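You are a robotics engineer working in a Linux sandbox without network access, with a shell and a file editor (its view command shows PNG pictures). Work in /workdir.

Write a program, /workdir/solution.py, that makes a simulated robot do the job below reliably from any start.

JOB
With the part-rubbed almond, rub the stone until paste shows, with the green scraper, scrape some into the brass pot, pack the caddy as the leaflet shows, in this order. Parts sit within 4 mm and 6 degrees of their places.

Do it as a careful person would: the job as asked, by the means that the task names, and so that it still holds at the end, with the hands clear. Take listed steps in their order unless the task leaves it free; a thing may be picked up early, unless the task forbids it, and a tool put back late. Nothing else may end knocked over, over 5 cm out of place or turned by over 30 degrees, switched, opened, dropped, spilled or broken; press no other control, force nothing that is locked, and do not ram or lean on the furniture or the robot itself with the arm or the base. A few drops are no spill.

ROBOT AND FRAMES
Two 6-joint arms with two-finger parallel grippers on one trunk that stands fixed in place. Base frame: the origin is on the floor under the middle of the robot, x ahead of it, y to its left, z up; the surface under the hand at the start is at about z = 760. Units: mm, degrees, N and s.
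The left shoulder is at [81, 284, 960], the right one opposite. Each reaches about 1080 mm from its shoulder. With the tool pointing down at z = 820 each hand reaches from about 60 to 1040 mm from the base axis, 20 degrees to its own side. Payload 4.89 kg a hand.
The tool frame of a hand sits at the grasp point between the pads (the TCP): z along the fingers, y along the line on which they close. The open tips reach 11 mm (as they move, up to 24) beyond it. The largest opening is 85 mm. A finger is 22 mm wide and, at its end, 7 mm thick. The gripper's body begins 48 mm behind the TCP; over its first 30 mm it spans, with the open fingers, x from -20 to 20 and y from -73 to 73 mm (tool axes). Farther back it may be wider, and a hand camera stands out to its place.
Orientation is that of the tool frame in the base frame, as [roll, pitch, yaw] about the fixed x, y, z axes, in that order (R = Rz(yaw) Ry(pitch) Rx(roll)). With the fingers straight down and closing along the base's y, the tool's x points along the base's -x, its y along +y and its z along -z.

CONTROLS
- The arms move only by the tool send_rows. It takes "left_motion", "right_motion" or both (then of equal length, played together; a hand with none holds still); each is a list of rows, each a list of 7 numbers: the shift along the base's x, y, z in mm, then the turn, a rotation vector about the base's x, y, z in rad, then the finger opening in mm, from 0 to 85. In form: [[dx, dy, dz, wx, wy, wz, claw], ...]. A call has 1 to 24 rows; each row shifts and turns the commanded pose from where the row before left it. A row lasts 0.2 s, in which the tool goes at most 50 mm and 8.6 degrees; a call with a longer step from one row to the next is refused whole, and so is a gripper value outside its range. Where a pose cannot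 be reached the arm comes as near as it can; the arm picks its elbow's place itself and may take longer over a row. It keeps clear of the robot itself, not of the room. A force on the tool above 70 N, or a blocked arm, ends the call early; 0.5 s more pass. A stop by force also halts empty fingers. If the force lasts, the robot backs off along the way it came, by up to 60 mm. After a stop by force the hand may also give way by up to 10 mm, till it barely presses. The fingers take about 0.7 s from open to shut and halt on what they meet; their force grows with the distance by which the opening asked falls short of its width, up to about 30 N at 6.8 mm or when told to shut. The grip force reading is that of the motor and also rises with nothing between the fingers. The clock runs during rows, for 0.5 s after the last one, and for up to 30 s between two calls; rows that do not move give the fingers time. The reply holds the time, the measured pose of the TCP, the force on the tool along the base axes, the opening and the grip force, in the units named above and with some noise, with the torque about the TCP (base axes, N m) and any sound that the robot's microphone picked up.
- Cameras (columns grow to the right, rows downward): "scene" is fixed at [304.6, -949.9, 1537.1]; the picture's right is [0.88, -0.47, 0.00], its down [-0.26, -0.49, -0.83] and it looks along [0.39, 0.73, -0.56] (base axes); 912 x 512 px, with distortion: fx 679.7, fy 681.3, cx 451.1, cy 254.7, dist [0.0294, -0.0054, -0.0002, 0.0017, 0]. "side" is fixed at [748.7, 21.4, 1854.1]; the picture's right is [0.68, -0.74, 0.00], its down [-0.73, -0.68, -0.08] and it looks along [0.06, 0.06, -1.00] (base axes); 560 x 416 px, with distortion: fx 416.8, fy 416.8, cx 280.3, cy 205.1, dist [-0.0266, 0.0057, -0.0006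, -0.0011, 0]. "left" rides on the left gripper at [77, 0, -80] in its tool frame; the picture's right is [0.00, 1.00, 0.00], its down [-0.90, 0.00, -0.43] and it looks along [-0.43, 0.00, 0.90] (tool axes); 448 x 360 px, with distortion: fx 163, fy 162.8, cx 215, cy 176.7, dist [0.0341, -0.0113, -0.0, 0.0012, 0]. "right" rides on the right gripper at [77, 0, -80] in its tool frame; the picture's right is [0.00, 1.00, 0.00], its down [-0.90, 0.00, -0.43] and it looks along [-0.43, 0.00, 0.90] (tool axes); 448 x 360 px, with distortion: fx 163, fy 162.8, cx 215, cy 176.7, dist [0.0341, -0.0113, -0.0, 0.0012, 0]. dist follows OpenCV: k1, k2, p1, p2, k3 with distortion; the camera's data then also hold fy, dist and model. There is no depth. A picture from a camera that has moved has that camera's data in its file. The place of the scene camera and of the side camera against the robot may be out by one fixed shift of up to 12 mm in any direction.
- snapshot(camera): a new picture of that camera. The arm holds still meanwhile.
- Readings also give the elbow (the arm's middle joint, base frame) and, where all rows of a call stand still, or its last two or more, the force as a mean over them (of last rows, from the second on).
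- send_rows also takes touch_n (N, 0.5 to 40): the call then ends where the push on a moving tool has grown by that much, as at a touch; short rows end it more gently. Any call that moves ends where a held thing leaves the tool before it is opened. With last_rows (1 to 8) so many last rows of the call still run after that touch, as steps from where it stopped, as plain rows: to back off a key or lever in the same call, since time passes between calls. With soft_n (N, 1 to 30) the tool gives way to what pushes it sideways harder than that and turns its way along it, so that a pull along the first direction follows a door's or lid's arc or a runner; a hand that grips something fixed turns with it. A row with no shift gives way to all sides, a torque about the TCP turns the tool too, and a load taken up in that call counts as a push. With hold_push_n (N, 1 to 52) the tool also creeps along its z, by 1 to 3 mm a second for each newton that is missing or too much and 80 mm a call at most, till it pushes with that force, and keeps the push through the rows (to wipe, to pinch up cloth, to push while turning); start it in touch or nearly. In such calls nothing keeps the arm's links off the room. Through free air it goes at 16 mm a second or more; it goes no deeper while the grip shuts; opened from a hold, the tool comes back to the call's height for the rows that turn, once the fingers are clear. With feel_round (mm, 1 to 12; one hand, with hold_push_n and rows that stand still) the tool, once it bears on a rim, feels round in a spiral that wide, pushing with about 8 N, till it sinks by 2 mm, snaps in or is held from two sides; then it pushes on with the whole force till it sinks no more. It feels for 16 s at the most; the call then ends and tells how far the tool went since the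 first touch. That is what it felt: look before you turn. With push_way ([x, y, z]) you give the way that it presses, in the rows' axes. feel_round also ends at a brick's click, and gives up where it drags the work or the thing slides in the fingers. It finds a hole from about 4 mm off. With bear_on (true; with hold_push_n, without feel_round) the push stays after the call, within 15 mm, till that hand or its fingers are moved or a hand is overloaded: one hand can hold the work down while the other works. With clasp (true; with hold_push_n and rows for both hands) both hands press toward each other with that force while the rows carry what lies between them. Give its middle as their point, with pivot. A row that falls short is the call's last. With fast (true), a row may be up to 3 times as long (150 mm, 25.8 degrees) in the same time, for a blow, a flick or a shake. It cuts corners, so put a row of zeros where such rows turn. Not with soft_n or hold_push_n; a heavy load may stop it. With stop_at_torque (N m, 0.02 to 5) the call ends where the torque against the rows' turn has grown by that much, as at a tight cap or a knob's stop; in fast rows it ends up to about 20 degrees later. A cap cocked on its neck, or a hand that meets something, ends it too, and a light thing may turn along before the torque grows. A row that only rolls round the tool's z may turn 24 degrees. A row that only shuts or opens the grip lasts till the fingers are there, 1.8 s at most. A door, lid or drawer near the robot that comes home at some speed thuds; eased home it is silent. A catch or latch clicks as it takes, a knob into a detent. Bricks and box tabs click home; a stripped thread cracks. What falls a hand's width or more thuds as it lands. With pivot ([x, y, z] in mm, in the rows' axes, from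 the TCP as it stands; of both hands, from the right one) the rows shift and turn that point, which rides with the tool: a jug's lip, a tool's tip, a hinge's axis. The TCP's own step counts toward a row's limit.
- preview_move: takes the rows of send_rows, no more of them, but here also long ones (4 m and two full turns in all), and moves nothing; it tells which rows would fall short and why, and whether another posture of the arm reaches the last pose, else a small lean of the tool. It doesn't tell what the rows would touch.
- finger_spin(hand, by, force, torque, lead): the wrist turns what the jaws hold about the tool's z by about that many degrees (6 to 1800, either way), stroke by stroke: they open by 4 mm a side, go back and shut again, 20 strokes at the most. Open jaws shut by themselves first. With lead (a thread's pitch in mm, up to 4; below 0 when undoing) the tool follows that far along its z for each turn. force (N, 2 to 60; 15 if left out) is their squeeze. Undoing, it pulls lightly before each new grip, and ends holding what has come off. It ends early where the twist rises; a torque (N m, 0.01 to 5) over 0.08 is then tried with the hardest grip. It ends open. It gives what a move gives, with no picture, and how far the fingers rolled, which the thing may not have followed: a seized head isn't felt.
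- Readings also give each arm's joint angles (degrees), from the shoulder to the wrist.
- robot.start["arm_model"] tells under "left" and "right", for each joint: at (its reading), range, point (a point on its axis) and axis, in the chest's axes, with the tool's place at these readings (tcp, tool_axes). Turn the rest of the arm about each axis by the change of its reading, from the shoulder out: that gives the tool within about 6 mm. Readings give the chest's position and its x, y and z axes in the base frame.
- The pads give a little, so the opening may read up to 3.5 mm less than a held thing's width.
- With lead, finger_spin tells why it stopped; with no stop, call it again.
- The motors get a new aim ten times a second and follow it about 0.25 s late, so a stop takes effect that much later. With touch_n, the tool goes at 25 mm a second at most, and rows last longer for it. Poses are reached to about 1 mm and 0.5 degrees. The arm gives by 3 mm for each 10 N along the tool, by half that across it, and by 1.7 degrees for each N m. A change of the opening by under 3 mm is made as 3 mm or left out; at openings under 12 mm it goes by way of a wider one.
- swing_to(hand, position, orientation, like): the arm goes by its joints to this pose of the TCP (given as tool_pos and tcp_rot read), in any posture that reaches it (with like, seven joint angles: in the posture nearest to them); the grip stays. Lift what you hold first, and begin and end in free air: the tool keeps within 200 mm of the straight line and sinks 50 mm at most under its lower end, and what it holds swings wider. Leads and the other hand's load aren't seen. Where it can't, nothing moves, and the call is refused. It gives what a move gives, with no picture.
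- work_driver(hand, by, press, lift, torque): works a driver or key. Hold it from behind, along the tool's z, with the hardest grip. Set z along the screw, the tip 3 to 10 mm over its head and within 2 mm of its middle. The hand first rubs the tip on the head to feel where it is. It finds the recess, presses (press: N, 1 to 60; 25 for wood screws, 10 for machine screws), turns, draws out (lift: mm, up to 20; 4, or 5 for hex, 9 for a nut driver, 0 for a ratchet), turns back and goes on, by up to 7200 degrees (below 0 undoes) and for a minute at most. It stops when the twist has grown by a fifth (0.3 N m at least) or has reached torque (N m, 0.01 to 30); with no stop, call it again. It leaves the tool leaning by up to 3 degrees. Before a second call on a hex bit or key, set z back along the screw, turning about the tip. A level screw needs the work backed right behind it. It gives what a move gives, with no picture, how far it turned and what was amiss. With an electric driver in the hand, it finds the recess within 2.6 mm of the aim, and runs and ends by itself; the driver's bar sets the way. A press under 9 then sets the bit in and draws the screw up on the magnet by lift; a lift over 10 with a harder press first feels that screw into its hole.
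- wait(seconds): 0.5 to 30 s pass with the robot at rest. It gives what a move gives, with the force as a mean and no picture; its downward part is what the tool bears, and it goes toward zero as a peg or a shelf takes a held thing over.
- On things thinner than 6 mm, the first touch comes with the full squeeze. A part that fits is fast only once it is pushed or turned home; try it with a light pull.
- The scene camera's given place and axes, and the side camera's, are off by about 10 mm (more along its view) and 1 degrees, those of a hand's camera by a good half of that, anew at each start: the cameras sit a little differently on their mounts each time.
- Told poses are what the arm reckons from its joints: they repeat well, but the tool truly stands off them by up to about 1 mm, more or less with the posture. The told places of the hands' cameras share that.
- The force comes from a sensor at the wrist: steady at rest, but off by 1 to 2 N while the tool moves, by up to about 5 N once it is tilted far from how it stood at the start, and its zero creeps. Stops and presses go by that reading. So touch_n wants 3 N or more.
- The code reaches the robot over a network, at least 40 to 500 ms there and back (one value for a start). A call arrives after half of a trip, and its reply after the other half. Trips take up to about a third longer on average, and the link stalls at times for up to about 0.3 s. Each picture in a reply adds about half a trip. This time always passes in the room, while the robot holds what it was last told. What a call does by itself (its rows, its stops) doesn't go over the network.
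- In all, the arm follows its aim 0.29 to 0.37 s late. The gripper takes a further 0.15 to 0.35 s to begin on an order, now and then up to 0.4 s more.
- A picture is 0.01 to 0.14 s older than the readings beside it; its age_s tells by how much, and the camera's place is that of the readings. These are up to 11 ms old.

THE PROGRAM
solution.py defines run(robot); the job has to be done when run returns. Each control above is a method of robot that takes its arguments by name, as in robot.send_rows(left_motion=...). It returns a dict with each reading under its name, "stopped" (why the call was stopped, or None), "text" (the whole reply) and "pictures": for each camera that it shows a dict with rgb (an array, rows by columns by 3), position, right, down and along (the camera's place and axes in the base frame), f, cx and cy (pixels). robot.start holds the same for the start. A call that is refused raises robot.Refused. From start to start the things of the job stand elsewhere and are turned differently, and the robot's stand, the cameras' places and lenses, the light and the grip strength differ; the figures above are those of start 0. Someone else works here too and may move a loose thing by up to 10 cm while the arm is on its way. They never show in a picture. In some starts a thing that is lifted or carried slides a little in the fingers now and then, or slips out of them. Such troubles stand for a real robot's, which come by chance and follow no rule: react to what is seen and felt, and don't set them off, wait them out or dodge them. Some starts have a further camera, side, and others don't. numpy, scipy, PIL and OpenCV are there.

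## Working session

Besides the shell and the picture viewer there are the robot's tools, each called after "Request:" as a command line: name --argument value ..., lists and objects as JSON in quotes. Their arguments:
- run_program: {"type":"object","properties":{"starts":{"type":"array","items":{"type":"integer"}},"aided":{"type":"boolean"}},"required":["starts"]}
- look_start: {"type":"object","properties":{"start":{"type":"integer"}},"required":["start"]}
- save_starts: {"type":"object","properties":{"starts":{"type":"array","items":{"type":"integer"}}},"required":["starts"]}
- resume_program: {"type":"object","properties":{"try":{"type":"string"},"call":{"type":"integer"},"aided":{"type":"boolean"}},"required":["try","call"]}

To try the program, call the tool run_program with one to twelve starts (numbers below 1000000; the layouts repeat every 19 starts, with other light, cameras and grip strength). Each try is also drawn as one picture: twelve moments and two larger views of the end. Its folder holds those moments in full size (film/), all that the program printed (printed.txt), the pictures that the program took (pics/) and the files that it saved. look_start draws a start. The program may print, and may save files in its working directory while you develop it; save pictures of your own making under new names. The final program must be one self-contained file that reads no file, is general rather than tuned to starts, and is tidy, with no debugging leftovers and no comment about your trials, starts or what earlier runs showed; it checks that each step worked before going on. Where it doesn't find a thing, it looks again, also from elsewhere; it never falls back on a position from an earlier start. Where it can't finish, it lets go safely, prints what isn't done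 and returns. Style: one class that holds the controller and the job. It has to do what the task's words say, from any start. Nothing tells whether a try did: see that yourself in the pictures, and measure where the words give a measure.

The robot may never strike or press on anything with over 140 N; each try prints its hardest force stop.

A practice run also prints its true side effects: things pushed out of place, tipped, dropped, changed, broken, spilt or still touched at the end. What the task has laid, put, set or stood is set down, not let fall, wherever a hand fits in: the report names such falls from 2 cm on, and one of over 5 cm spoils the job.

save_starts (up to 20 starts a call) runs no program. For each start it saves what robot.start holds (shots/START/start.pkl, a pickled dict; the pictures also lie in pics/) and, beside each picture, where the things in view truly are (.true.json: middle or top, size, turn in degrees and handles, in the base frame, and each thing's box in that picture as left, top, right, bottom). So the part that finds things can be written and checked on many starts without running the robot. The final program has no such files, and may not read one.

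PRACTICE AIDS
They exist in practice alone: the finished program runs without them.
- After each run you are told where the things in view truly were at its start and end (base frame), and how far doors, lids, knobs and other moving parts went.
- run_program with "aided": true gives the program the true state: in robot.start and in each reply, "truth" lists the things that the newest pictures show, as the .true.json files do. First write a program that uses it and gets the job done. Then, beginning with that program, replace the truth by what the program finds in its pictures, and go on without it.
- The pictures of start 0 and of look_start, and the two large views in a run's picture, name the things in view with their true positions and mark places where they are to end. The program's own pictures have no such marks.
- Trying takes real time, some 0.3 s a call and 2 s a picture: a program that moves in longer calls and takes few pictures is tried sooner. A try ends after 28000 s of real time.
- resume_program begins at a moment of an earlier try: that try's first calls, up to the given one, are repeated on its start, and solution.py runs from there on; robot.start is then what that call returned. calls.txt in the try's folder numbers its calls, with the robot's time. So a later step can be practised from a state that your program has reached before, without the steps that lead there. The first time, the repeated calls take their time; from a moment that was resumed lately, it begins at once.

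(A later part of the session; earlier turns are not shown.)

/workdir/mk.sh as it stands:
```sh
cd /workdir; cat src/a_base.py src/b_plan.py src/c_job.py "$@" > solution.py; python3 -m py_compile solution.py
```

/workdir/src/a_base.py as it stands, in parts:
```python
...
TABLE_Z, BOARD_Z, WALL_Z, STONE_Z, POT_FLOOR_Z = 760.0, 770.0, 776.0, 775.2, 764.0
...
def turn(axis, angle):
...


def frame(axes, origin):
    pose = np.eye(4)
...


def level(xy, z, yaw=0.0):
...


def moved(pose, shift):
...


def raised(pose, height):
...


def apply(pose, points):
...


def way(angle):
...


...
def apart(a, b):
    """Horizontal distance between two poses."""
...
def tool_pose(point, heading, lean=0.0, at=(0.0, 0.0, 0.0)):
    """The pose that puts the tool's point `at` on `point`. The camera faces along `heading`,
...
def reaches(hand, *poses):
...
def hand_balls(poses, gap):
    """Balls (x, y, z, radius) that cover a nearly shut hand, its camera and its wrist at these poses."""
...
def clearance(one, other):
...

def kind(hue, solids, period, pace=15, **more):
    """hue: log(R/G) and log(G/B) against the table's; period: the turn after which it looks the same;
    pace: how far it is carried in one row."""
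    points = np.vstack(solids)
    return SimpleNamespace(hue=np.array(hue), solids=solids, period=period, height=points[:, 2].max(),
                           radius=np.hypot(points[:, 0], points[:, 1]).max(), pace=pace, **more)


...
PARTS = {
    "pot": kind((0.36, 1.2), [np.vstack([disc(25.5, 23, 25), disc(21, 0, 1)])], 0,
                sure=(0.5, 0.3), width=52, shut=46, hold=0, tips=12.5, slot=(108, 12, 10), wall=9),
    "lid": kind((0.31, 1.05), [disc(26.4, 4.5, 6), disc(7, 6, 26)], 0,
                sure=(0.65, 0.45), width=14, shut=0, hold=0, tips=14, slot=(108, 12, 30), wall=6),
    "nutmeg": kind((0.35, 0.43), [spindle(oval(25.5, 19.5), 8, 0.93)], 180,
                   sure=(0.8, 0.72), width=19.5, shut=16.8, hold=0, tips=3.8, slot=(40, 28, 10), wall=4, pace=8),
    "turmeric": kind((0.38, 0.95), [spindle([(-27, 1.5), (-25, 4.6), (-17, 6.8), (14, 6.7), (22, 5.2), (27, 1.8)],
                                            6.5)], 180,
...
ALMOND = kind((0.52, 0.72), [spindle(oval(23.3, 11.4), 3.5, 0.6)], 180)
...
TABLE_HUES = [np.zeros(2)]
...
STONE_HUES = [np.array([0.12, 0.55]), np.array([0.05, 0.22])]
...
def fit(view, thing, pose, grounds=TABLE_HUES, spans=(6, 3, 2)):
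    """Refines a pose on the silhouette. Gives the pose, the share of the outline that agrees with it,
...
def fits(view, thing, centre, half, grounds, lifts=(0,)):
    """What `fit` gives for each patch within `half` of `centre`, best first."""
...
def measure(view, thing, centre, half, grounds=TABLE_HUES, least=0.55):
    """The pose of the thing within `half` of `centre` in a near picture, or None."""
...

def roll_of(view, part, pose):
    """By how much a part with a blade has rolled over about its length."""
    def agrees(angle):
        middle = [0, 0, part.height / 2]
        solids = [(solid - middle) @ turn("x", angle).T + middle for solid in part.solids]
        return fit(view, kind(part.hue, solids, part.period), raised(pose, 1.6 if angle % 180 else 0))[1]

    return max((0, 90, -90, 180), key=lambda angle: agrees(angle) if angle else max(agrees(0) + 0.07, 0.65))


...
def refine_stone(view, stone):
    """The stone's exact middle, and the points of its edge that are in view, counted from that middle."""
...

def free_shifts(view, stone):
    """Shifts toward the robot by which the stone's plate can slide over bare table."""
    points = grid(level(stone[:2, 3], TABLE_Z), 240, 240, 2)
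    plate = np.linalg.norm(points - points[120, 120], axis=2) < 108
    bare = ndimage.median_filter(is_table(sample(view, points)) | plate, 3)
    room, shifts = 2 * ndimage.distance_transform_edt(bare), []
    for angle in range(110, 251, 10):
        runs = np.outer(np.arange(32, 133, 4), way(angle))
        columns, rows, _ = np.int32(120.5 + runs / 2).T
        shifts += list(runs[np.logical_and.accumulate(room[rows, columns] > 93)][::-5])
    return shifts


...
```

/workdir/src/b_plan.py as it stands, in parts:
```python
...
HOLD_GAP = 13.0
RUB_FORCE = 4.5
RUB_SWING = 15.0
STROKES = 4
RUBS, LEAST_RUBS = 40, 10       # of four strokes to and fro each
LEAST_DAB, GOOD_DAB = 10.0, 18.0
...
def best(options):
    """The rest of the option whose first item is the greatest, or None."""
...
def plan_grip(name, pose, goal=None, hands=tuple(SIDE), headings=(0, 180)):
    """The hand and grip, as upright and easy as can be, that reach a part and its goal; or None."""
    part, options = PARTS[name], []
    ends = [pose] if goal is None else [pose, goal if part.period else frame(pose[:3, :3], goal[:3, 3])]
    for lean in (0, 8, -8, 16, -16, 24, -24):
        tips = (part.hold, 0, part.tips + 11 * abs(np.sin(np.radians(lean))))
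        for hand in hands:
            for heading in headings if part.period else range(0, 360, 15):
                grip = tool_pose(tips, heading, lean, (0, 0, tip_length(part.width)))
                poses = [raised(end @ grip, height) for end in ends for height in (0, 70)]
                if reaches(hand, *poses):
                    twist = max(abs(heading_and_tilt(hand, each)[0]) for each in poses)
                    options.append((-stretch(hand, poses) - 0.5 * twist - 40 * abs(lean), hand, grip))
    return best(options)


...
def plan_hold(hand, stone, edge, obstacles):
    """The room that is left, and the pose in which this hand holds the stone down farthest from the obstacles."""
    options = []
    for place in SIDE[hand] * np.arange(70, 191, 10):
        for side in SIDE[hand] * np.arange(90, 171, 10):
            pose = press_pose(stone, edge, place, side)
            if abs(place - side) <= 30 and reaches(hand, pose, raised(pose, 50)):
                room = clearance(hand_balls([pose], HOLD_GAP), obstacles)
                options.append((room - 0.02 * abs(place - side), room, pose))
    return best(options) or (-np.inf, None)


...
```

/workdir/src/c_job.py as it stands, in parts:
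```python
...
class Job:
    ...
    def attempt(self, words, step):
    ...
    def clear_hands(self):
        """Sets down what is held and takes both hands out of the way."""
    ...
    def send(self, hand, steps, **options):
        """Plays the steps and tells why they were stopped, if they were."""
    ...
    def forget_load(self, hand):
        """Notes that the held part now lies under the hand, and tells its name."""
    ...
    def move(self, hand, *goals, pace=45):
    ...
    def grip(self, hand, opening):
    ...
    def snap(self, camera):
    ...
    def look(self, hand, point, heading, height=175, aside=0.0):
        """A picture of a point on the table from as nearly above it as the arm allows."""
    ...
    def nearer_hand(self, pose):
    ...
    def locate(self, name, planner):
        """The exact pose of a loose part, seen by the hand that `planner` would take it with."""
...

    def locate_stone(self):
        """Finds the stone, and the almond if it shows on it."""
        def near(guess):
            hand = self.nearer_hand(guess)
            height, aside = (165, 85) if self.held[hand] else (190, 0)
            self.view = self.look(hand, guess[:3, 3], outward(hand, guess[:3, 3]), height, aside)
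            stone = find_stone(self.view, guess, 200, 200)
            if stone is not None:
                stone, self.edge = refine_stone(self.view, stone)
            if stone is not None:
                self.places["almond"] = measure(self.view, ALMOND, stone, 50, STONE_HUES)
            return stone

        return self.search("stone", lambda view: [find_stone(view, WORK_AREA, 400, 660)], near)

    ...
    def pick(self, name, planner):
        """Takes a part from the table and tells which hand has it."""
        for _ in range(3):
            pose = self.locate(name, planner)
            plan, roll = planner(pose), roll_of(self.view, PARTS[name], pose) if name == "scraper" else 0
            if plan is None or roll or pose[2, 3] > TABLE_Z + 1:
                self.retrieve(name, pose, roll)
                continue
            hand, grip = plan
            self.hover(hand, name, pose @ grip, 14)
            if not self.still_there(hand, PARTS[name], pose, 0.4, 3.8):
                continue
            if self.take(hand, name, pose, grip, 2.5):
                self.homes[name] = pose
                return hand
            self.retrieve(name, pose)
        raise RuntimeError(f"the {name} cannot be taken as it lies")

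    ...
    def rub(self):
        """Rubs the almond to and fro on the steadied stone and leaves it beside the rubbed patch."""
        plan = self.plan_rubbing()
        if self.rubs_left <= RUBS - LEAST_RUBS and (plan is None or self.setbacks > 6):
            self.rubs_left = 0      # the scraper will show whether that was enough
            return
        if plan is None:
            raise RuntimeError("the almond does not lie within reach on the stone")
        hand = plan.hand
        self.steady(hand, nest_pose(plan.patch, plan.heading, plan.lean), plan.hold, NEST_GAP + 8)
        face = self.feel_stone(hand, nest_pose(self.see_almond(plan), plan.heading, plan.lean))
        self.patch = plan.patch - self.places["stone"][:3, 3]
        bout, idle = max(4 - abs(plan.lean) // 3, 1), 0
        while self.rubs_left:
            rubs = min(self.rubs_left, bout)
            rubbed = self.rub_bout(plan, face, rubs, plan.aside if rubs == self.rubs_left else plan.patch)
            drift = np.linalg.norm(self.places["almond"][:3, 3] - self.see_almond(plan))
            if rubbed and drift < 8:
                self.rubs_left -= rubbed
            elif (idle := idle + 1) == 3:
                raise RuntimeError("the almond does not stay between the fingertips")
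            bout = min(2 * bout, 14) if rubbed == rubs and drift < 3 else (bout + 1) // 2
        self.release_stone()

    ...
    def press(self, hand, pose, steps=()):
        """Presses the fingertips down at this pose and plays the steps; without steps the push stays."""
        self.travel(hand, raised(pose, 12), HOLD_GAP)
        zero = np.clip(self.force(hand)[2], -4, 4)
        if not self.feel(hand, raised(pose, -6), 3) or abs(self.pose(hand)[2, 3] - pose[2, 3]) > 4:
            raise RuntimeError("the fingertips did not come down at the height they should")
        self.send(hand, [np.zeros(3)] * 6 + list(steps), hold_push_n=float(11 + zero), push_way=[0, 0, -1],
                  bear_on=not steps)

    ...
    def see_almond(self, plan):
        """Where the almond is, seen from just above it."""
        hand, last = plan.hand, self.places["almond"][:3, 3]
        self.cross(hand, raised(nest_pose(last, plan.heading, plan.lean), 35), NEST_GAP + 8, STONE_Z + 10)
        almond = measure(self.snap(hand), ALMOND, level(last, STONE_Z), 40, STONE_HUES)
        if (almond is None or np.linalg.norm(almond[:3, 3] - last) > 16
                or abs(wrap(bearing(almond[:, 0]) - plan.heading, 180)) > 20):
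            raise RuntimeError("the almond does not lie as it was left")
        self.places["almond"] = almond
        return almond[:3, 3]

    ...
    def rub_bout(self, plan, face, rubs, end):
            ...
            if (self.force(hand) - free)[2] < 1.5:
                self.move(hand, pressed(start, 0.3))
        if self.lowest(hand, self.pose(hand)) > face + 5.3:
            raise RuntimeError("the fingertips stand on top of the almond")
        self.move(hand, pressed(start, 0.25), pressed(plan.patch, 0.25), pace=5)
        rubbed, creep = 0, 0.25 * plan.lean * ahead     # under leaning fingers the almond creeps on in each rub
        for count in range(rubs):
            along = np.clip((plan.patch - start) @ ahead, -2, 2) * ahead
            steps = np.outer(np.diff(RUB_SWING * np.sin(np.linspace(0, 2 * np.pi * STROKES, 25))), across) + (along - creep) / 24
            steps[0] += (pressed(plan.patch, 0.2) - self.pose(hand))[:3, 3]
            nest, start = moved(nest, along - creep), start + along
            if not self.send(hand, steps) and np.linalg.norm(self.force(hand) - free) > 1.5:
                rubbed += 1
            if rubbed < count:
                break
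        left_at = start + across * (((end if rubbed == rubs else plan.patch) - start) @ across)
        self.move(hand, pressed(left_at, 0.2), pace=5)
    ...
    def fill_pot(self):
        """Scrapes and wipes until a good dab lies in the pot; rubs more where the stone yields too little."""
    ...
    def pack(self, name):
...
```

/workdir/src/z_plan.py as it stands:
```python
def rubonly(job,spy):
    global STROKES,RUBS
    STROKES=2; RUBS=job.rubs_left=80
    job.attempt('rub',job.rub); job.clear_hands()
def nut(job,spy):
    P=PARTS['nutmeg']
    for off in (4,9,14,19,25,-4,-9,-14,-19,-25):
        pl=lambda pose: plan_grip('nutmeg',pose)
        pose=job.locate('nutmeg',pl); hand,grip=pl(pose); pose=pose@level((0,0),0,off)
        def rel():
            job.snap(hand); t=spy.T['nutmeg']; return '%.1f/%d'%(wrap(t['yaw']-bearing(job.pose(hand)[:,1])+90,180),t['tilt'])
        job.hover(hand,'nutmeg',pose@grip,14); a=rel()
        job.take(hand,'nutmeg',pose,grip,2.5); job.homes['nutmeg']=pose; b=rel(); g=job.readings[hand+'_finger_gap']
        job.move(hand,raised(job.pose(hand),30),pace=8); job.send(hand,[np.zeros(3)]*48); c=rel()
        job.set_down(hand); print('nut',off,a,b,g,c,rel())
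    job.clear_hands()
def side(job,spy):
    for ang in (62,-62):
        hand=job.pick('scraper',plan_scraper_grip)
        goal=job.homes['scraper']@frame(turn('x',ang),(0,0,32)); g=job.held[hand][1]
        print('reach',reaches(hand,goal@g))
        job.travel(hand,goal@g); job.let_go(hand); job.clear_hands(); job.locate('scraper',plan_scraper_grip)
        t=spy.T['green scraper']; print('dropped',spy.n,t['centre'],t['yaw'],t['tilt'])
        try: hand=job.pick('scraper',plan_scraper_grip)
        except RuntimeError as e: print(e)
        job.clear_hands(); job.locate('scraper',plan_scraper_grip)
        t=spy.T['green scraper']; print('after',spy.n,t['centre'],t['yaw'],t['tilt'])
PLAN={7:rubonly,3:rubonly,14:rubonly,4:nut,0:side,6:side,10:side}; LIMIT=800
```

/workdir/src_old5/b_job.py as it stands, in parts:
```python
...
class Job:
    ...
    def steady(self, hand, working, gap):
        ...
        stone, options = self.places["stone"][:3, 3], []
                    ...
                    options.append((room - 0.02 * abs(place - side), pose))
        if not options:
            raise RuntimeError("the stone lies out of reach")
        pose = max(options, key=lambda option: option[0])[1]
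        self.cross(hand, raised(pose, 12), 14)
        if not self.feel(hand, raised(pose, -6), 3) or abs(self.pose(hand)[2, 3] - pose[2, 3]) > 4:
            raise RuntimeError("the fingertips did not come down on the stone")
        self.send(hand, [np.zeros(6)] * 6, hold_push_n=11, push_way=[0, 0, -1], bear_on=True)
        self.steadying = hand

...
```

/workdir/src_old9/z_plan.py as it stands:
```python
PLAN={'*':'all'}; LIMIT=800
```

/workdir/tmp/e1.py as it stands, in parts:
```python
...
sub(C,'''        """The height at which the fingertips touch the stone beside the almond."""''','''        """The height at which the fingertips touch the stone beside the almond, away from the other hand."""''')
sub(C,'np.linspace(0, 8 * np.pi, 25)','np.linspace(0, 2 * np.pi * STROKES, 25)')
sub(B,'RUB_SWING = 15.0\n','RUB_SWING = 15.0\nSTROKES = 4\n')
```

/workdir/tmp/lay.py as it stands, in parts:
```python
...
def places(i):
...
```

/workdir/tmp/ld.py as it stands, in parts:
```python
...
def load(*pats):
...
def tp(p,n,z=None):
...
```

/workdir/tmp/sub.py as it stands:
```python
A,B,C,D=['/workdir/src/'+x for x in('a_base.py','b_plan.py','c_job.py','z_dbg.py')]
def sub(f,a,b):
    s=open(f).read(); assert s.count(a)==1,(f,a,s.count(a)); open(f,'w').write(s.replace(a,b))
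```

```bash
cd /workdir && cat > tmp/e2.py <<'E'
from sub import *
sub(C,'np.linspace(0, 2 * np.pi * STROKES, 25)','np.linspace(0, 8 * np.pi, 25)')
sub(B,'RUB_SWING = 15.0\nSTROKES = 4\n','RUB_SWING = 15.0\n')
sub(B,'''    """The room that is left, and the pose in which this hand holds the stone down farthest from the obstacles."""
''','''    """The room that is left, and the pose in which this hand holds the stone down farthest from the obstacles.
    Spare room is spent on holding nearer the middle, where the plate turns less easily."""
''')
sub(B,'''    return best(options) or (-np.inf, None)
''','''    if not options:
        return -np.inf, None
    room, place, pose = best(options)
    inner = (moved(pose, -inset * way(place)) for inset in (12, 8, 4))
    return room, next((each for each in inner if reaches(hand, each, raised(each, 50))
                       and clearance(hand_balls([each], HOLD_GAP), obstacles) > 9), pose)
''')
sub(B,'abs(place - side), room, pose))','abs(place - side), room, place, pose))')
sub(C,'''        self.send(hand, [np.zeros(3)] * 6 + list(steps), hold_push_n=float(11 + zero), push_way=[0, 0, -1],
                  bear_on=not steps)''','''        self.send(hand, [np.zeros(3)] * 6 + list(steps), hold_push_n=float(zero + (11 if steps else 15)),
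                  push_way=[0, 0, -1], bear_on=not steps)''')
sub(C,'''        bout, idle = max(4 - abs(plan.lean) // 3, 1), 0
        while self.rubs_left:
''','''        bout, idle, first = max(4 - abs(plan.lean) // 3, 1), 0, self.view
        while self.rubs_left:
            if stone_creep(first, self.view, self.places["stone"]) > 5:
                raise RuntimeError("the stone creeps away under the fingertips")
''')
sub(C,'''        almond = measure(self.snap(hand), ALMOND, level(last, STONE_Z), 40, STONE_HUES)
''','''        self.view = self.snap(hand)
        almond = measure(self.view, ALMOND, level(last, STONE_Z), 40, STONE_HUES)
''')
sub(A,'''def free_shifts(''','''def stone_creep(first, last, stone):
    """How far the stone has moved between two pictures from about the same place."""
    before, after = (refine_stone(view, stone)[0] for view in (first, last))
    return 0.0 if before is None or after is None else apart(before, after)


def free_shifts(''')
sub(A,'def kind(hue, solids, period, pace=15, **more):','def kind(hue, solids, period, pace=15, skew=0, **more):')
sub(A,'''    pace: how far it is carried in one row."""''','''    pace: how far it is carried in one row; skew: the pads' angle to its length at which it lies firm between them."""''')
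sub(A,'pace=pace, **more)','pace=pace, skew=skew, **more)')
sub(A,'''180,
                   sure=(0.8, 0.72), width=19.5, shut=16.8, hold=0, tips=3.8, slot=(40, 28, 10), wall=4, pace=8),''','''180, pace=8, skew=14.5,
                   sure=(0.8, 0.72), width=19, shut=16.2, hold=0, tips=3.8, slot=(40, 28, 10), wall=4),''')
sub(B,'grip = tool_pose(tips, heading, lean,','grip = tool_pose(tips, heading + part.skew, lean,')
E
cd tmp && python3 e2.py && python3 - <<'E'
import re
s=open('/workdir/src/z_plan.py').read()
s=s.replace("    global STROKES,RUBS\n    STROKES=2; RUBS=job.rubs_left=80\n","")
s=s[:s.index('def nut(')]+'''def side(job,spy):
    for ang in (85,-85):
      try:
        sl=frame(turn('x',ang),(0,0,85))
        hand=job.pick('scraper',lambda pose: plan_grip('scraper',pose,pose@sl))
        goal=job.homes['scraper']@sl; g=job.held[hand][1]
        job.move(hand,raised(job.pose(hand),90),goal@g,pace=15); job.grip(hand,23); p=job.pose(hand)
        job.move(hand,p@frame(turn('x',20*np.sign(p[2,1])),(0,0,-40)),pace=45); job.forget_load(hand); job.clear_hands(); job.locate('scraper',plan_scraper_grip)
      except RuntimeError as e: print(e)
'''
s=s[:s.index('def side(')]+'''def side(job,spy):
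    for ang in (72,-72):
      try:
        sl=frame(turn('x',ang),(0,0,58))
        hand=job.pick('scraper',lambda pose: plan_grip('scraper',pose,pose@sl))
        goal=job.homes['scraper']@sl; g=job.held[hand][1]
        job.move(hand,raised(job.pose(hand),70),goal@g,pace=15); job.forget_load(hand); job.grip(hand,20)
        p=job.pose(hand); job.move(hand,moved(p,-40*p[:3,2]),raised(moved(p,-40*p[:3,2]),60)); job.clear_hands(); job.locate('scraper',plan_scraper_grip)
        t=spy.T['green scraper']; print('dropped',spy.n,t['centre'],t['yaw'],t['tilt'])
        if t['tilt']<5: continue
        hand=job.pick('scraper',plan_scraper_grip)
      except RuntimeError as e: print(e)
      job.clear_hands(); job.locate('scraper',plan_scraper_grip)
      t=spy.T['green scraper']; print('after',spy.n,t['centre'],t['yaw'],t['tilt'])
PLAN={7:rubonly,3:rubonly,14:rubonly,1:rubonly,4:side,6:side}; LIMIT=800
'''
open('/workdir/src/z_plan.py','w').write(s)
E
cd .. && sh mk.sh src/z_dbg.py src/z_plan.py && python3 tmp/hold.py | awk '{print $1,$2,$4,$8,$10,$14,$18,$NF}' | uniq | column -c 160
```

```text
bash: column: command not found
```

```bash
cd /workdir && python3 tmp/hold.py | awk '{print $1,$2,$4,$8,"r"$10,$14,$18,$NF}' | uniq | paste - - 
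```

```text
055_start102 right 131 130 r36 -45 36 14	055_start102 right 341 80 r45 -36 52 -8
055_start102 right 340 80 r45 -35 52 -10	055_start102 right 340 80 r46 -34 54 -9
055_start102 right 339 80 r47 -33 55 -9	055_start102 right 340 80 r47 -34 55 -7
055_start111 right 319 90 r42 37 39 14	055_start112 right 332 110 r44 41 40 15
055_start113 right 326 100 r42 38 38 15	055_start114 left 352 -140 r48 41 53 10
055_start115 left 339 -150 r48 37 60 3	055_start116 right 8 150 r43 43 40 15
055_start117 right 125 130 r36 -45 43 14	055_start117 right 16 160 r44 44 45 15
055_start118 right 350 120 r43 36 38 14	055_start128 right 119 120 r36 -44 37 14
055_start128 right 128 130 r36 -46 30 12	056_start102 right 132 130 r36 -45 36 14
056_start102 left 280 -70 r33 -59 38 -36	056_start102 right 95 100 r48 -37 44 5
056_start117 right 125 130 r36 -45 47 14	056_start117 left 343 -70 r40 -55 50 12
056_start128 right 119 120 r36 -44 37 14	056_start128 right 89 90 r36 -52 31 10
```

Request:
run_program --starts '[102,117,128,115,4,6]' --aided true

```text
start 102: the program ran to its end; ended at 405 s after 165 calls; force stops 0; side effects: none; picture: runs/057_start102/film.png
truly, at the start (base frame, mm): part-rubbed almond middle [909.0, -246.0, 779.0], turned 129.0 degrees; rubbing stone middle [916.0, -234.0, 769.0], turned -109.0 degrees; green scraper middle [667.0, 4.0, 767.0], turned -3.0 degrees; brass pot middle [844.0, -373.0, 773.0], turned -104.0 degrees; teak caddy middle [655.0, -200.0, 769.0], turned -127.0 degrees; face-pack spatula middle [645.0, -519.0, 764.0], turned -169.0 degrees; sandalwood stick middle [694.0, 57.0, 768.0], turned 150.0 degrees; turmeric root middle [708.0, 131.0, 767.0], turned 19.0 degrees; nutmeg middle [736.0, 189.0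, 769.0], turned -18.0 degrees; pot lid middle [703.0, -422.0, 773.0], turned -95.0 degrees; almond middle [854.0, 142.0, 764.0], turned 24.0 degrees; almond middle [833.0, -4.0, 764.0], turned -56.0 degrees; almond middle [875.0, 57.0, 768.0], turned 99.0 degrees; wide steel bowl middle [890.0, 52.0, 776.0], turned -96.0 degrees; almond middle [894.0, 67.0, 768.0], turned 74.0 degrees; almond middle [888.0, 38.0, 768.0], turned -76.0 degrees
truly, at the end (base frame, mm): part-rubbed almond middle [891.0, -263.0, 779.0], turned 134.0 degrees; rubbing stone middle [917.0, -234.0, 769.0], turned -109.0 degrees; green scraper middle [667.0, 4.0, 767.0], turned -3.0 degrees; brass pot middle [844.0, -373.0, 773.0], turned -104.0 degrees; teak caddy middle [655.0, -200.0, 769.0], turned -127.0 degrees; face-pack spatula middle [645.0, -519.0, 764.0], turned -169.0 degrees; sandalwood stick middle [694.0, 57.0, 768.0], turned 150.0 degrees; turmeric root middle [708.0, 131.0, 767.0], turned 19.0 degrees; nutmeg middle [736.0, 189.0, 769.0], turned -18.0 degrees; pot lid middle [703.0, -422.0, 773.0], turned -95.0 degrees; right table drawer middle [658.0, -516.0, 645.0], slid to 0.0 (shut 0.0, open 300.0); small steel bowl middle [831.0, -475.0, 775.0], turned -96.0 degrees; teaspoon middle [827.0, -606.0, 767.0], turned -10.0 degrees
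truly, parts that move: right table drawer slides from 0 (shut) to 300 (open) mm: 0 at the start, 0 to 0 on the way, 0 at the end

start 117: the program ran to its end; ended at 435 s after 178 calls; force stops 0; side effects: none; picture: runs/057_start117/film.png
truly, at the start (base frame, mm): part-rubbed almond middle [887.0, -77.0, 779.0], turned 121.0 degrees; rubbing stone middle [896.0, -65.0, 769.0], turned -117.0 degrees; green scraper middle [672.0, 77.0, 767.0], turned 172.0 degrees; brass pot middle [805.0, -251.0, 773.0], turned -83.0 degrees; teak caddy middle [659.0, -120.0, 769.0], turned -106.0 degrees; face-pack spatula middle [574.0, -424.0, 764.0], turned -93.0 degrees; sandalwood stick middle [688.0, 165.0, 768.0], turned 15.0 degrees; turmeric root middle [704.0, 234.0, 767.0], turned -3.0 degrees; nutmeg middle [685.0, 288.0, 769.0], turned 12.0 degrees; pot lid middle [695.0, -333.0, 773.0], turned -84.0 degrees; almond middle [798.0, 101.0, 764.0], turned -55.0 degrees; almond middle [838.0, 163.0, 768.0], turned 100.0 degrees; almond middle [816.0, 247.0, 764.0], turned 25.0 degrees; wide steel bowl middle [853.0, 158.0, 776.0], turned -95.0 degrees; almond middle [852.0, 144.0, 768.0], turned -75.0 degrees; almond middle [857.0, 173.0, 768.0], turned 75.0 degrees
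truly, at the end (base frame, mm): part-rubbed almond middle [842.0, -85.0, 779.0], turned 124.0 degrees; rubbing stone middle [871.0, -61.0, 769.0], turned -119.0 degrees; green scraper middle [672.0, 77.0, 767.0], turned 172.0 degrees; brass pot middle [805.0, -251.0, 773.0], turned -83.0 degrees; teak caddy middle [659.0, -120.0, 769.0], turned -106.0 degrees; face-pack spatula middle [574.0, -424.0, 764.0], turned -93.0 degrees; sandalwood stick middle [688.0, 165.0, 768.0], turned 15.0 degrees; turmeric root middle [704.0, 234.0, 767.0], turned -3.0 degrees; nutmeg middle [685.0, 288.0, 769.0], turned 12.0 degrees; pot lid middle [695.0, -333.0, 773.0], turned -84.0 degrees; sponge middle [792.0, -745.0, 776.0]; lid middle [845.0, -589.0, 800.0], turned -95.0 degrees; right table drawer middle [636.0, -416.0, 645.0], slid to 0.0 (shut 0.0, open 300.0); little glass jar middle [845.0, -589.0, 781.0], turned -95.0 degrees; teaspoon middle [807.0, -501.0, 767.0], turned -9.0 degrees
truly, parts that move: right table drawer slides from 0 (shut) to 300 (open) mm: 0 at the start, 0 to 0 on the way, 0 at the end

start 128: the program ran to its end; ended at 432 s after 143 calls; force stops 0; side effects: none; picture: runs/057_start128/film.png
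truly, at the start (base frame, mm): part-rubbed almond middle [924.0, -33.0, 779.0], turned 116.0 degrees; rubbing stone middle [934.0, -22.0, 769.0], turned -122.0 degrees; green scraper middle [645.0, 119.0, 767.0], turned 168.0 degrees; brass pot middle [808.0, -229.0, 773.0], turned -96.0 degrees; teak caddy middle [675.0, -73.0, 769.0], turned -89.0 degrees; face-pack spatula middle [703.0, -404.0, 764.0], turned 4.0 degrees; sandalwood stick middle [652.0, 184.0, 768.0], turned 178.0 degrees; turmeric root middle [688.0, 270.0, 767.0], turned 11.0 degrees; nutmeg middle [720.0, 310.0, 769.0], turned 12.0 degrees; pot lid middle [703.0, -315.0, 773.0], turned -95.0 degrees; almond middle [811.0, 292.0, 764.0], turned 32.0 degrees; small steel bowl middle [872.0, -322.0, 775.0], turned -88.0 degrees; almond middle [843.0, 210.0, 768.0], turned 107.0 degrees; almond middle [861.0, 223.0, 768.0], turned 82.0 degrees; wide steel bowl middle [858.0, 207.0, 776.0], turned -88.0 degrees; hand mirror middle [845.0, 532.0, 766.0], turned -80.0 degrees
truly, at the end (base frame, mm): part-rubbed almond middle [841.0, -59.0, 779.0], turned 120.0 degrees; rubbing stone middle [871.0, -35.0, 769.0], turned -123.0 degrees; green scraper middle [645.0, 119.0, 767.0], turned 168.0 degrees; brass pot middle [808.0, -229.0, 773.0], turned -96.0 degrees; teak caddy middle [675.0, -73.0, 769.0], turned -89.0 degrees; face-pack spatula middle [703.0, -404.0, 764.0], turned 4.0 degrees; sandalwood stick middle [652.0, 184.0, 768.0], turned 178.0 degrees; turmeric root middle [688.0, 270.0, 767.0], turned 11.0 degrees; nutmeg middle [720.0, 310.0, 769.0], turned 12.0 degrees; pot lid middle [703.0, -315.0, 773.0], turned -95.0 degrees
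truly, parts that move: right table drawer slides from 0 (shut) to 300 (open) mm: 0 at the start, 0 to 0 on the way, 0 at the end

start 115: the program ran to its end; ended at 525 s after 218 calls; force stops 0; side effects: none; picture: runs/057_start115/film.png
truly, at the start (base frame, mm): part-rubbed almond middle [973.0, 1.0, 779.0], turned 157.0 degrees; rubbing stone middle [974.0, 16.0, 769.0], turned -81.0 degrees; green scraper middle [736.0, 148.0, 767.0], turned -174.0 degrees; brass pot middle [899.0, -197.0, 773.0], turned -91.0 degrees; teak caddy middle [758.0, -52.0, 769.0], turned -90.0 degrees; face-pack spatula middle [769.0, -372.0, 764.0], turned 163.0 degrees; sandalwood stick middle [716.0, 233.0, 768.0], turned -10.0 degrees; turmeric root middle [742.0, 297.0, 767.0], turned 19.0 degrees; nutmeg middle [722.0, 349.0, 769.0], turned 7.0 degrees; pot lid middle [848.0, -283.0, 773.0], turned -81.0 degrees; right table drawer middle [810.0, -354.0, 645.0], slid to 0.0 (shut 0.0, open 300.0); small steel bowl middle [970.0, -275.0, 775.0], turned -84.0 degrees
truly, at the end (base frame, mm): part-rubbed almond middle [911.0, 104.0, 779.0], turned 164.0 degrees; rubbing stone middle [900.0, 76.0, 769.0], turned -89.0 degrees; green scraper middle [736.0, 148.0, 767.0], turned -174.0 degrees; brass pot middle [899.0, -197.0, 773.0], turned -91.0 degrees; teak caddy middle [723.0, -51.0, 769.0], turned -96.0 degrees; face-pack spatula middle [769.0, -372.0, 764.0], turned 163.0 degrees; sandalwood stick middle [716.0, 233.0, 768.0], turned -10.0 degrees; turmeric root middle [742.0, 297.0, 767.0], turned 19.0 degrees; nutmeg middle [722.0, 349.0, 769.0], turned 7.0 degrees; pot lid middle [848.0, -283.0, 773.0], turned -81.0 degrees
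truly, parts that move: right table drawer slides from 0 (shut) to 300 (open) mm: 0 at the start, 0 to 0 on the way, 0 at the end; left table drawer slides from 0 (shut) to 300 (open) mm: 0 at the start, 0 to 0 on the way, 0 at the end
Trying to rub: the stone creeps away under the fingertips

start 4: the program ran to its end; ended at 208 s after 103 calls; force stops 0; side effects: none; picture: runs/057_start4/film.png
truly, at the start (base frame, mm): part-rubbed almond middle [884.0, -7.0, 779.0], turned 166.0 degrees; rubbing stone middle [882.0, 8.0, 769.0], turned -72.0 degrees; green scraper middle [600.0, 193.0, 767.0], turned -10.0 degrees; brass pot middle [818.0, -152.0, 773.0], turned -70.0 degrees; teak caddy middle [613.0, -37.0, 769.0], turned -70.0 degrees; face-pack spatula middle [710.0, -356.0, 764.0], turned 107.0 degrees; sandalwood stick middle [592.0, 259.0, 768.0], turned 7.0 degrees; turmeric root middle [630.0, 319.0, 767.0], turned 33.0 degrees; nutmeg middle [639.0, 373.0, 769.0], turned 23.0 degrees; pot lid middle [661.0, -251.0, 773.0], turned -91.0 degrees; almond middle [745.0, 349.0, 764.0], turned 34.0 degrees; almond middle [780.0, 269.0, 768.0], turned 109.0 degrees; almond middle [749.0, 202.0, 764.0], turned -46.0 degrees; wide steel bowl middle [795.0, 266.0, 776.0], turned -86.0 degrees; almond middle [797.0, 282.0, 768.0], turned 84.0 degrees; almond middle [796.0, 252.0, 768.0], turned -66.0 degrees
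truly, at the end (base frame, mm): part-rubbed almond middle [884.0, -7.0, 779.0], turned 166.0 degrees; rubbing stone middle [882.0, 8.0, 769.0], turned -72.0 degrees; green scraper middle [602.0, 368.0, 768.0], turned -11.0 degrees; brass pot middle [818.0, -152.0, 773.0], turned -70.0 degrees; teak caddy middle [613.0, -37.0, 769.0], turned -70.0 degrees; face-pack spatula middle [710.0, -356.0, 764.0], turned 107.0 degrees; sandalwood stick middle [592.0, 259.0, 768.0], turned 7.0 degrees; turmeric root middle [633.0, 308.0, 767.0], turned -4.0 degrees; nutmeg middle [641.0, 378.0, 769.0], turned 22.0 degrees; pot lid middle [661.0, -251.0, 773.0], turned -91.0 degrees; almond middle [745.0, 349.0, 764.0], turned 34.0 degrees; almond middle [780.0, 269.0, 768.0], turned 109.0 degrees; almond middle [797.0, 282.0, 768.0], turned 84.0 degrees; almond middle [749.0, 202.0, 764.0], turned -46.0 degrees; wide steel bowl middle [795.0, 266.0, 776.0], turned -86.0 degrees; almond middle [796.0, 252.0, 768.0], turned -66.0 degrees
dropped 40 [610.0, 218.0, 767.0] -2.0 180
after 56 [611.0, 219.0, 767.0] -2.0 180
dropped 80 [602.0, 370.0, 769.0] -10.0 157
after 103 [602.0, 368.0, 768.0] -11.0 170

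start 6: the program ran to its end; ended at 214 s after 91 calls; force stops 0; side effects: none; picture: runs/057_start6/film.png
truly, at the start (base frame, mm): part-rubbed almond middle [886.0, -241.0, 779.0], turned 152.0 degrees; rubbing stone middle [887.0, -227.0, 769.0], turned -86.0 degrees; green scraper middle [631.0, -20.0, 767.0], turned -6.0 degrees; brass pot middle [791.0, -370.0, 773.0], turned -94.0 degrees; teak caddy middle [604.0, -221.0, 769.0], turned -60.0 degrees; face-pack spatula middle [614.0, -547.0, 764.0], turned 13.0 degrees; sandalwood stick middle [644.0, 42.0, 768.0], turned -158.0 degrees; turmeric root middle [692.0, 118.0, 767.0], turned -23.0 degrees; nutmeg middle [660.0, 177.0, 769.0], turned -11.0 degrees; pot lid middle [628.0, -462.0, 773.0], turned -88.0 degrees; almond middle [790.0, 132.0, 764.0], turned 26.0 degrees; small steel bowl middle [795.0, -486.0, 775.0], turned -94.0 degrees; almond middle [814.0, 48.0, 768.0], turned 101.0 degrees; almond middle [775.0, -14.0, 764.0], turned -54.0 degrees; wide steel bowl middle [829.0, 43.0, 776.0], turned -94.0 degrees; almond middle [833.0, 59.0, 768.0], turned 76.0 degrees
truly, at the end (base frame, mm): part-rubbed almond middle [886.0, -241.0, 779.0], turned 152.0 degrees; rubbing stone middle [887.0, -227.0, 769.0], turned -86.0 degrees; green scraper middle [707.0, -30.0, 767.0], turned 21.0 degrees; brass pot middle [791.0, -370.0, 773.0], turned -94.0 degrees; teak caddy middle [604.0, -221.0, 769.0], turned -60.0 degrees; face-pack spatula middle [614.0, -547.0, 764.0], turned 13.0 degrees; sandalwood stick middle [644.0, 42.0, 768.0], turned -158.0 degrees; turmeric root middle [692.0, 118.0, 767.0], turned -23.0 degrees; nutmeg middle [660.0, 177.0, 769.0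], turned -11.0 degrees; pot lid middle [628.0, -462.0, 773.0], turned -88.0 degrees; almond middle [775.0, -14.0, 764.0], turned -54.0 degrees; almond middle [814.0, 48.0, 768.0], turned 101.0 degrees; almond middle [829.0, 29.0, 768.0], turned -74.0 degrees; wide steel bowl middle [829.0, 43.0, 776.0], turned -94.0 degrees; almond middle [833.0, 59.0, 768.0], turned 76.0 degrees; almond middle [849.0, 41.0, 768.0], turned -89.0 degrees
truly, parts that move: right table drawer slides from 0 (shut) to 300 (open) mm: 0 at the start, 0 to 0 on the way, 0 at the end; left table drawer slides from 0 (shut) to 300 (open) mm: 0 at the start, 0 to 0 on the way, 0 at the end
dropped 46 [700.0, -47.0, 769.0] 8.0 105
after 62 [700.0, -49.0, 769.0] 8.0 90
dropped 91 [707.0, -30.0, 767.0] 21.0 0
```

```bash
cd /workdir && python3 tmp/al.py '057_start1??'; python3 tmp/rb.py '057_start1??' | grep -v plan | sed 's/.*  \[/[/' | cut -c1-70 | paste - - ; cat > tmp/roll.py <<'E'
from ld import *
S=PARTS['scraper']
def ag(v,pose,a):
    solids=[(s-[0,0,6.85])@turn('x',a).T+[0,0,6.85] for s in S.solids]
    return fit(v,kind(S.hue,solids,360),raised(pose,1.6 if a%180 else 0))[1]
for p,v in load('057_start[46]/v*_locate.pkl','057_start[46]/v*_pick.pkl','055_start114/v2[01]*_locate.pkl'):
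    t=p['truth']['green scraper']; T=tp(p,'scraper',760)
    f=fits(v,S,level(T[:2,3],760),30,TABLE_HUES)
    if not f: continue
    a=[ag(v,f[0][0],x) for x in(0,90,-90,180)]
    print(p['id'],t['tilt'],np.round(a,2)*100,'eye',apply(np.linalg.inv(T),v.pose[:3,3]))
E
python3 tmp/roll.py
```

```text
057_start102 | r h129: (0,0,0°,t0 p0,0) (0,0,0°,t0 p1,0) (0,0,0°,t0 p1,0) (0,0,0°,t0 p1,0) (0,0,0°,t0 p1,0) (0,0,0°,t0 p1,0)
057_start115 | l h157: (1,0,0°,t0 p1,-1) (1,-1,-2°,t0 p1,-2) (1,-3,-4°,t0 p2,-4) (2,-4,-5°,t0 p2,-6) (2,-5,-6°,t0 p2,-6) | l h159: (1,0,-1°,t0 p0,-1)
057_start117 | r h121: (1,0,0°,t0 p1,0) (1,-1,-1°,t0 p1,-1) (1,-1,-1°,t0 p1,-1) (1,-1,-1°,t0 p1,-1) (1,-2,-1°,t0 p1,-2) (1,-2,-2°,t0 p1,-2) (0,-2,-2°,t0 p0,-2)
057_start128 | r h116: (0,0,-1°,t0 p1,0) (0,0,-1°,t0 p1,0) (0,0,-1°,t0 p1,0) (0,0,-1°,t0 p1,0)
057_start102	[ 0.9 -0.3] yaw 1.2 t 0 [ 913.3 -243.9] left 40
[1.2 0.1] yaw -1.2 t 0 [ 913.9 -244.8] left 36	[0.6 1. ] yaw -2.2 t 0 [ 916.1 -242.6] left 28
[0.9 0.3] yaw -4.4 t 0 [ 914.9 -243.4] left 18	[0.1 1. ] yaw -5.5 t 0 [ 914.7 -244.3] left 11
[0.3 1.4] yaw -5.1 t 0 [ 892.1 -262.2] left 1	057_start115
[ 1.6 -0.1] yaw -0.5 t 0 [900.5  71.4] left 40	[ 1.7 -0.1] yaw -0.8 t 0 [902.5  70.3] left 36
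[1.  0.4] yaw -3.2 t 0 [904.1  71.1] left 28	[0.7 0.3] yaw -6.2 t 0 [902.7  71.1] left 14
[0.1 0.1] yaw -7.9 t 0 [901.1  71.1] left 7	  FAIL 179 the stone creeps away under the fingertips
[ 0.2 -0.4] yaw -9.0 t 0 [911.1 104.6] left 3	057_start117
[0.9 0.6] yaw 2.5 t 0 [866.  -69.4] left 40	[0.3 0.6] yaw -2.1 t 0 [868.6 -70.9] left 36
[0.4 0.7] yaw -4.9 t 0 [867.8 -69.9] left 28	[0.4 0.3] yaw -4.2 t 0 [869.5 -72.1] left 24
[0.2 0.8] yaw -4.3 t 0 [867.7 -69.6] left 16	[0.3 1.2] yaw -4.3 t 0 [868.1 -69.5] left 12
[0.2 2. ] yaw -10.5 t 0 [843.6 -83.8] left 4	057_start128
[ 1.1 -0.1] yaw 0.4 t 0 [866.4 -45. ] left 40	[ 0.8 -0.2] yaw -3.1 t 0 [866.2 -43.8] left 36
[0.8 0.4] yaw -3.8 t 0 [866.8 -44.4] left 28	[-0.1  1.9] yaw -8.8 t 0 [842.4 -57.7] left 14
055_114/202 90 [65. 67. 58. 62.] eye [ 69.1 -42.5 168. ]
055_114/204 90 [60. 77. 48. 58.] eye [ 18.8  -1.8 168. ]
055_114/210 90 [65. 72. 57. 61.] eye [ 69.  -42.6 166.5]
055_114/212 90 [61. 80. 48. 55.] eye [ 19.9  -3.9 168.3]
055_114/218 90 [65. 72. 59. 64.] eye [ 68.2 -41.3 168.1]
057_4/026 0 [95. 67. 73. 78.] eye [ -4.8  32.2 171.5]
057_4/028 0 [96. 72. 69. 81.] eye [-15.9  -4.6 171. ]
057_4/030 0 [98. 66. 63. 73.] eye [-83.8  -2.6 126.1]
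057_4/038 180 [85. 71. 71. 95.] eye [  2.9 -24.4 174.9]
057_4/040 180 [100.  71.  61.  91.] eye [ 14.9   3.4 176.2]
057_4/042 180 [98. 68. 60. 91.] eye [ 14.5   4.1 175.1]
057_4/045 180 [74. 51. 48. 78.] eye [ 65.2   3.8 131.1]
057_4/056 180 [98. 67. 62. 92.] eye [ 13.8   3.4 174.8]
057_4/059 180 [95. 67. 62. 92.] eye [-14.5  -3.6 171. ]
057_4/063 180 [80. 63. 57. 95.] eye [-79.1  -4.3 125.4]
057_4/066 180 [95. 68. 59. 92.] eye [-11.4  -3.5 172. ]
057_4/069 180 [85. 64. 60. 95.] eye [-79.4  -3.2 126.7]
057_4/077 157 [66. 62. 70. 62.] eye [  50.8 -142.1  175.1]
057_4/080 157 [81. 65. 66. 75.] eye [-16.5 -10.4 170.7]
057_4/082 157 [75. 61. 61. 74.] eye [ 21.1   1.3 171.2]
057_4/085 157 [68. 41. 53. 63.] eye [ 70.7   0.4 127.2]
057_4/088 157 [75. 61. 59. 74.] eye [ 20.    1.2 170.9]
057_4/092 157 [67. 44. 52. 62.] eye [ 69.7  -0.9 126.4]
057_4/103 170 [85. 59. 60. 84.] eye [ 19.2   2.3 170.4]
057_6/023 0 [98. 73. 65. 82.] eye [-20.7 -22.4 167.5]
057_6/026 0 [40. 33. 33. 35.] eye [-147.    80.6  122.1]
057_6/029 0 [95. 64. 56. 48.] eye [-81.4  68.7 166.5]
057_6/031 0 [96. 73. 74. 83.] eye [-17.2  -2.1 167.2]
057_6/035 0 [97. 64. 62. 73.] eye [-83.4  -1.6 122.2]
057_6/043 105 [72. 57. 71. 69.] eye [ 13.9 -35.1 166.9]
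057_6/046 105 [70. 57. 61. 70.] eye [ 21.1  -3.8 177.9]
057_6/048 105 [71. 57. 60. 70.] eye [ 20.2  -2.6 179. ]
057_6/051 105 [65. 52. 67. 66.] eye [ 71.3  -1.6 135. ]
057_6/062 90 [66. 53. 82. 65.] eye [ 21.6   0.9 179.6]
057_6/064 90 [74. 58. 85. 71.] eye [-18.1   5.2 179.9]
057_6/079 0 [97. 69. 73. 74.] eye [-16.2  10.  178.4]
057_6/083 0 [97. 62. 66. 76.] eye [-85.    3.5 133.6]
057_6/091 0 [92. 72. 67. 85.] eye [  2.6 -20.7 168.3]
```

```bash
cd /workdir && cat > tmp/e3.py <<'E'
from sub import *
sub(A,'''def roll_of(view, part, pose):
    """By how much a part with a blade has rolled over about its length."""''','''def roll_of(view, part, pose, angles):
    """By which of the angles a part with a blade has rolled over about its length; 0 if it has not."""''')
sub(A,'max((0, 90, -90, 180), key','max((0, *angles), key')
sub(C,'''roll_of(self.view, PARTS[name], pose) if name == "scraper" else 0
''','''self.scraper_roll(pose) if name == "scraper" and self.setbacks else 0
''')
sub(C,'''    def locate_stone(self):''','''    def scraper_roll(self, pose):
        """How the scraper has rolled in a fall: a quarter turn shows from above, a half turn from aside."""
        aside = self.look(self.nearer_hand(pose), apply(pose, (0, 60, 0)), 0)
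        return roll_of(self.view, PARTS["scraper"], pose, (90, -90)) or roll_of(aside, PARTS["scraper"], pose, (180,))

    def locate_stone(self):''')
s=open('/workdir/src/z_plan.py').read()
s=s.replace("""        sl=frame(turn('x',ang),(0,0,58))
""","""        sl=frame(turn('x',ang),(0,0,58)); job.setbacks=1
""").replace('for ang in (72,-72)','for ang in (72,)')
s=s[:s.index('PLAN=')]+'''def lefty(job,spy):
    global plan_scraper_grip,LEAST_DAB,GOOD_DAB,LEAST_RUBS,RUBS
    plan_scraper_grip=lambda pose: plan_grip("scraper", pose, None, ("left",), (180,))
    RUBS=job.rubs_left=8; LEAST_DAB,GOOD_DAB,LEAST_RUBS=4,6,2
    job.attempt('rub',job.rub)
    for k in range(2):
        try: job.fill_pot(); break
        except RuntimeError as e: print(spy.n,e); job.clear_hands()
def nut(job,spy):
    job.attempt('n',lambda:job.pack('nutmeg')); side(job,spy)
PLAN={0:lefty,8:lefty,4:nut,6:nut}; LIMIT=800
'''
open('/workdir/src/z_plan.py','w').write(s)
E
cd tmp && python3 e3.py && cd .. && sh mk.sh src/z_dbg.py src/z_plan.py
```

```text
(no output)
```

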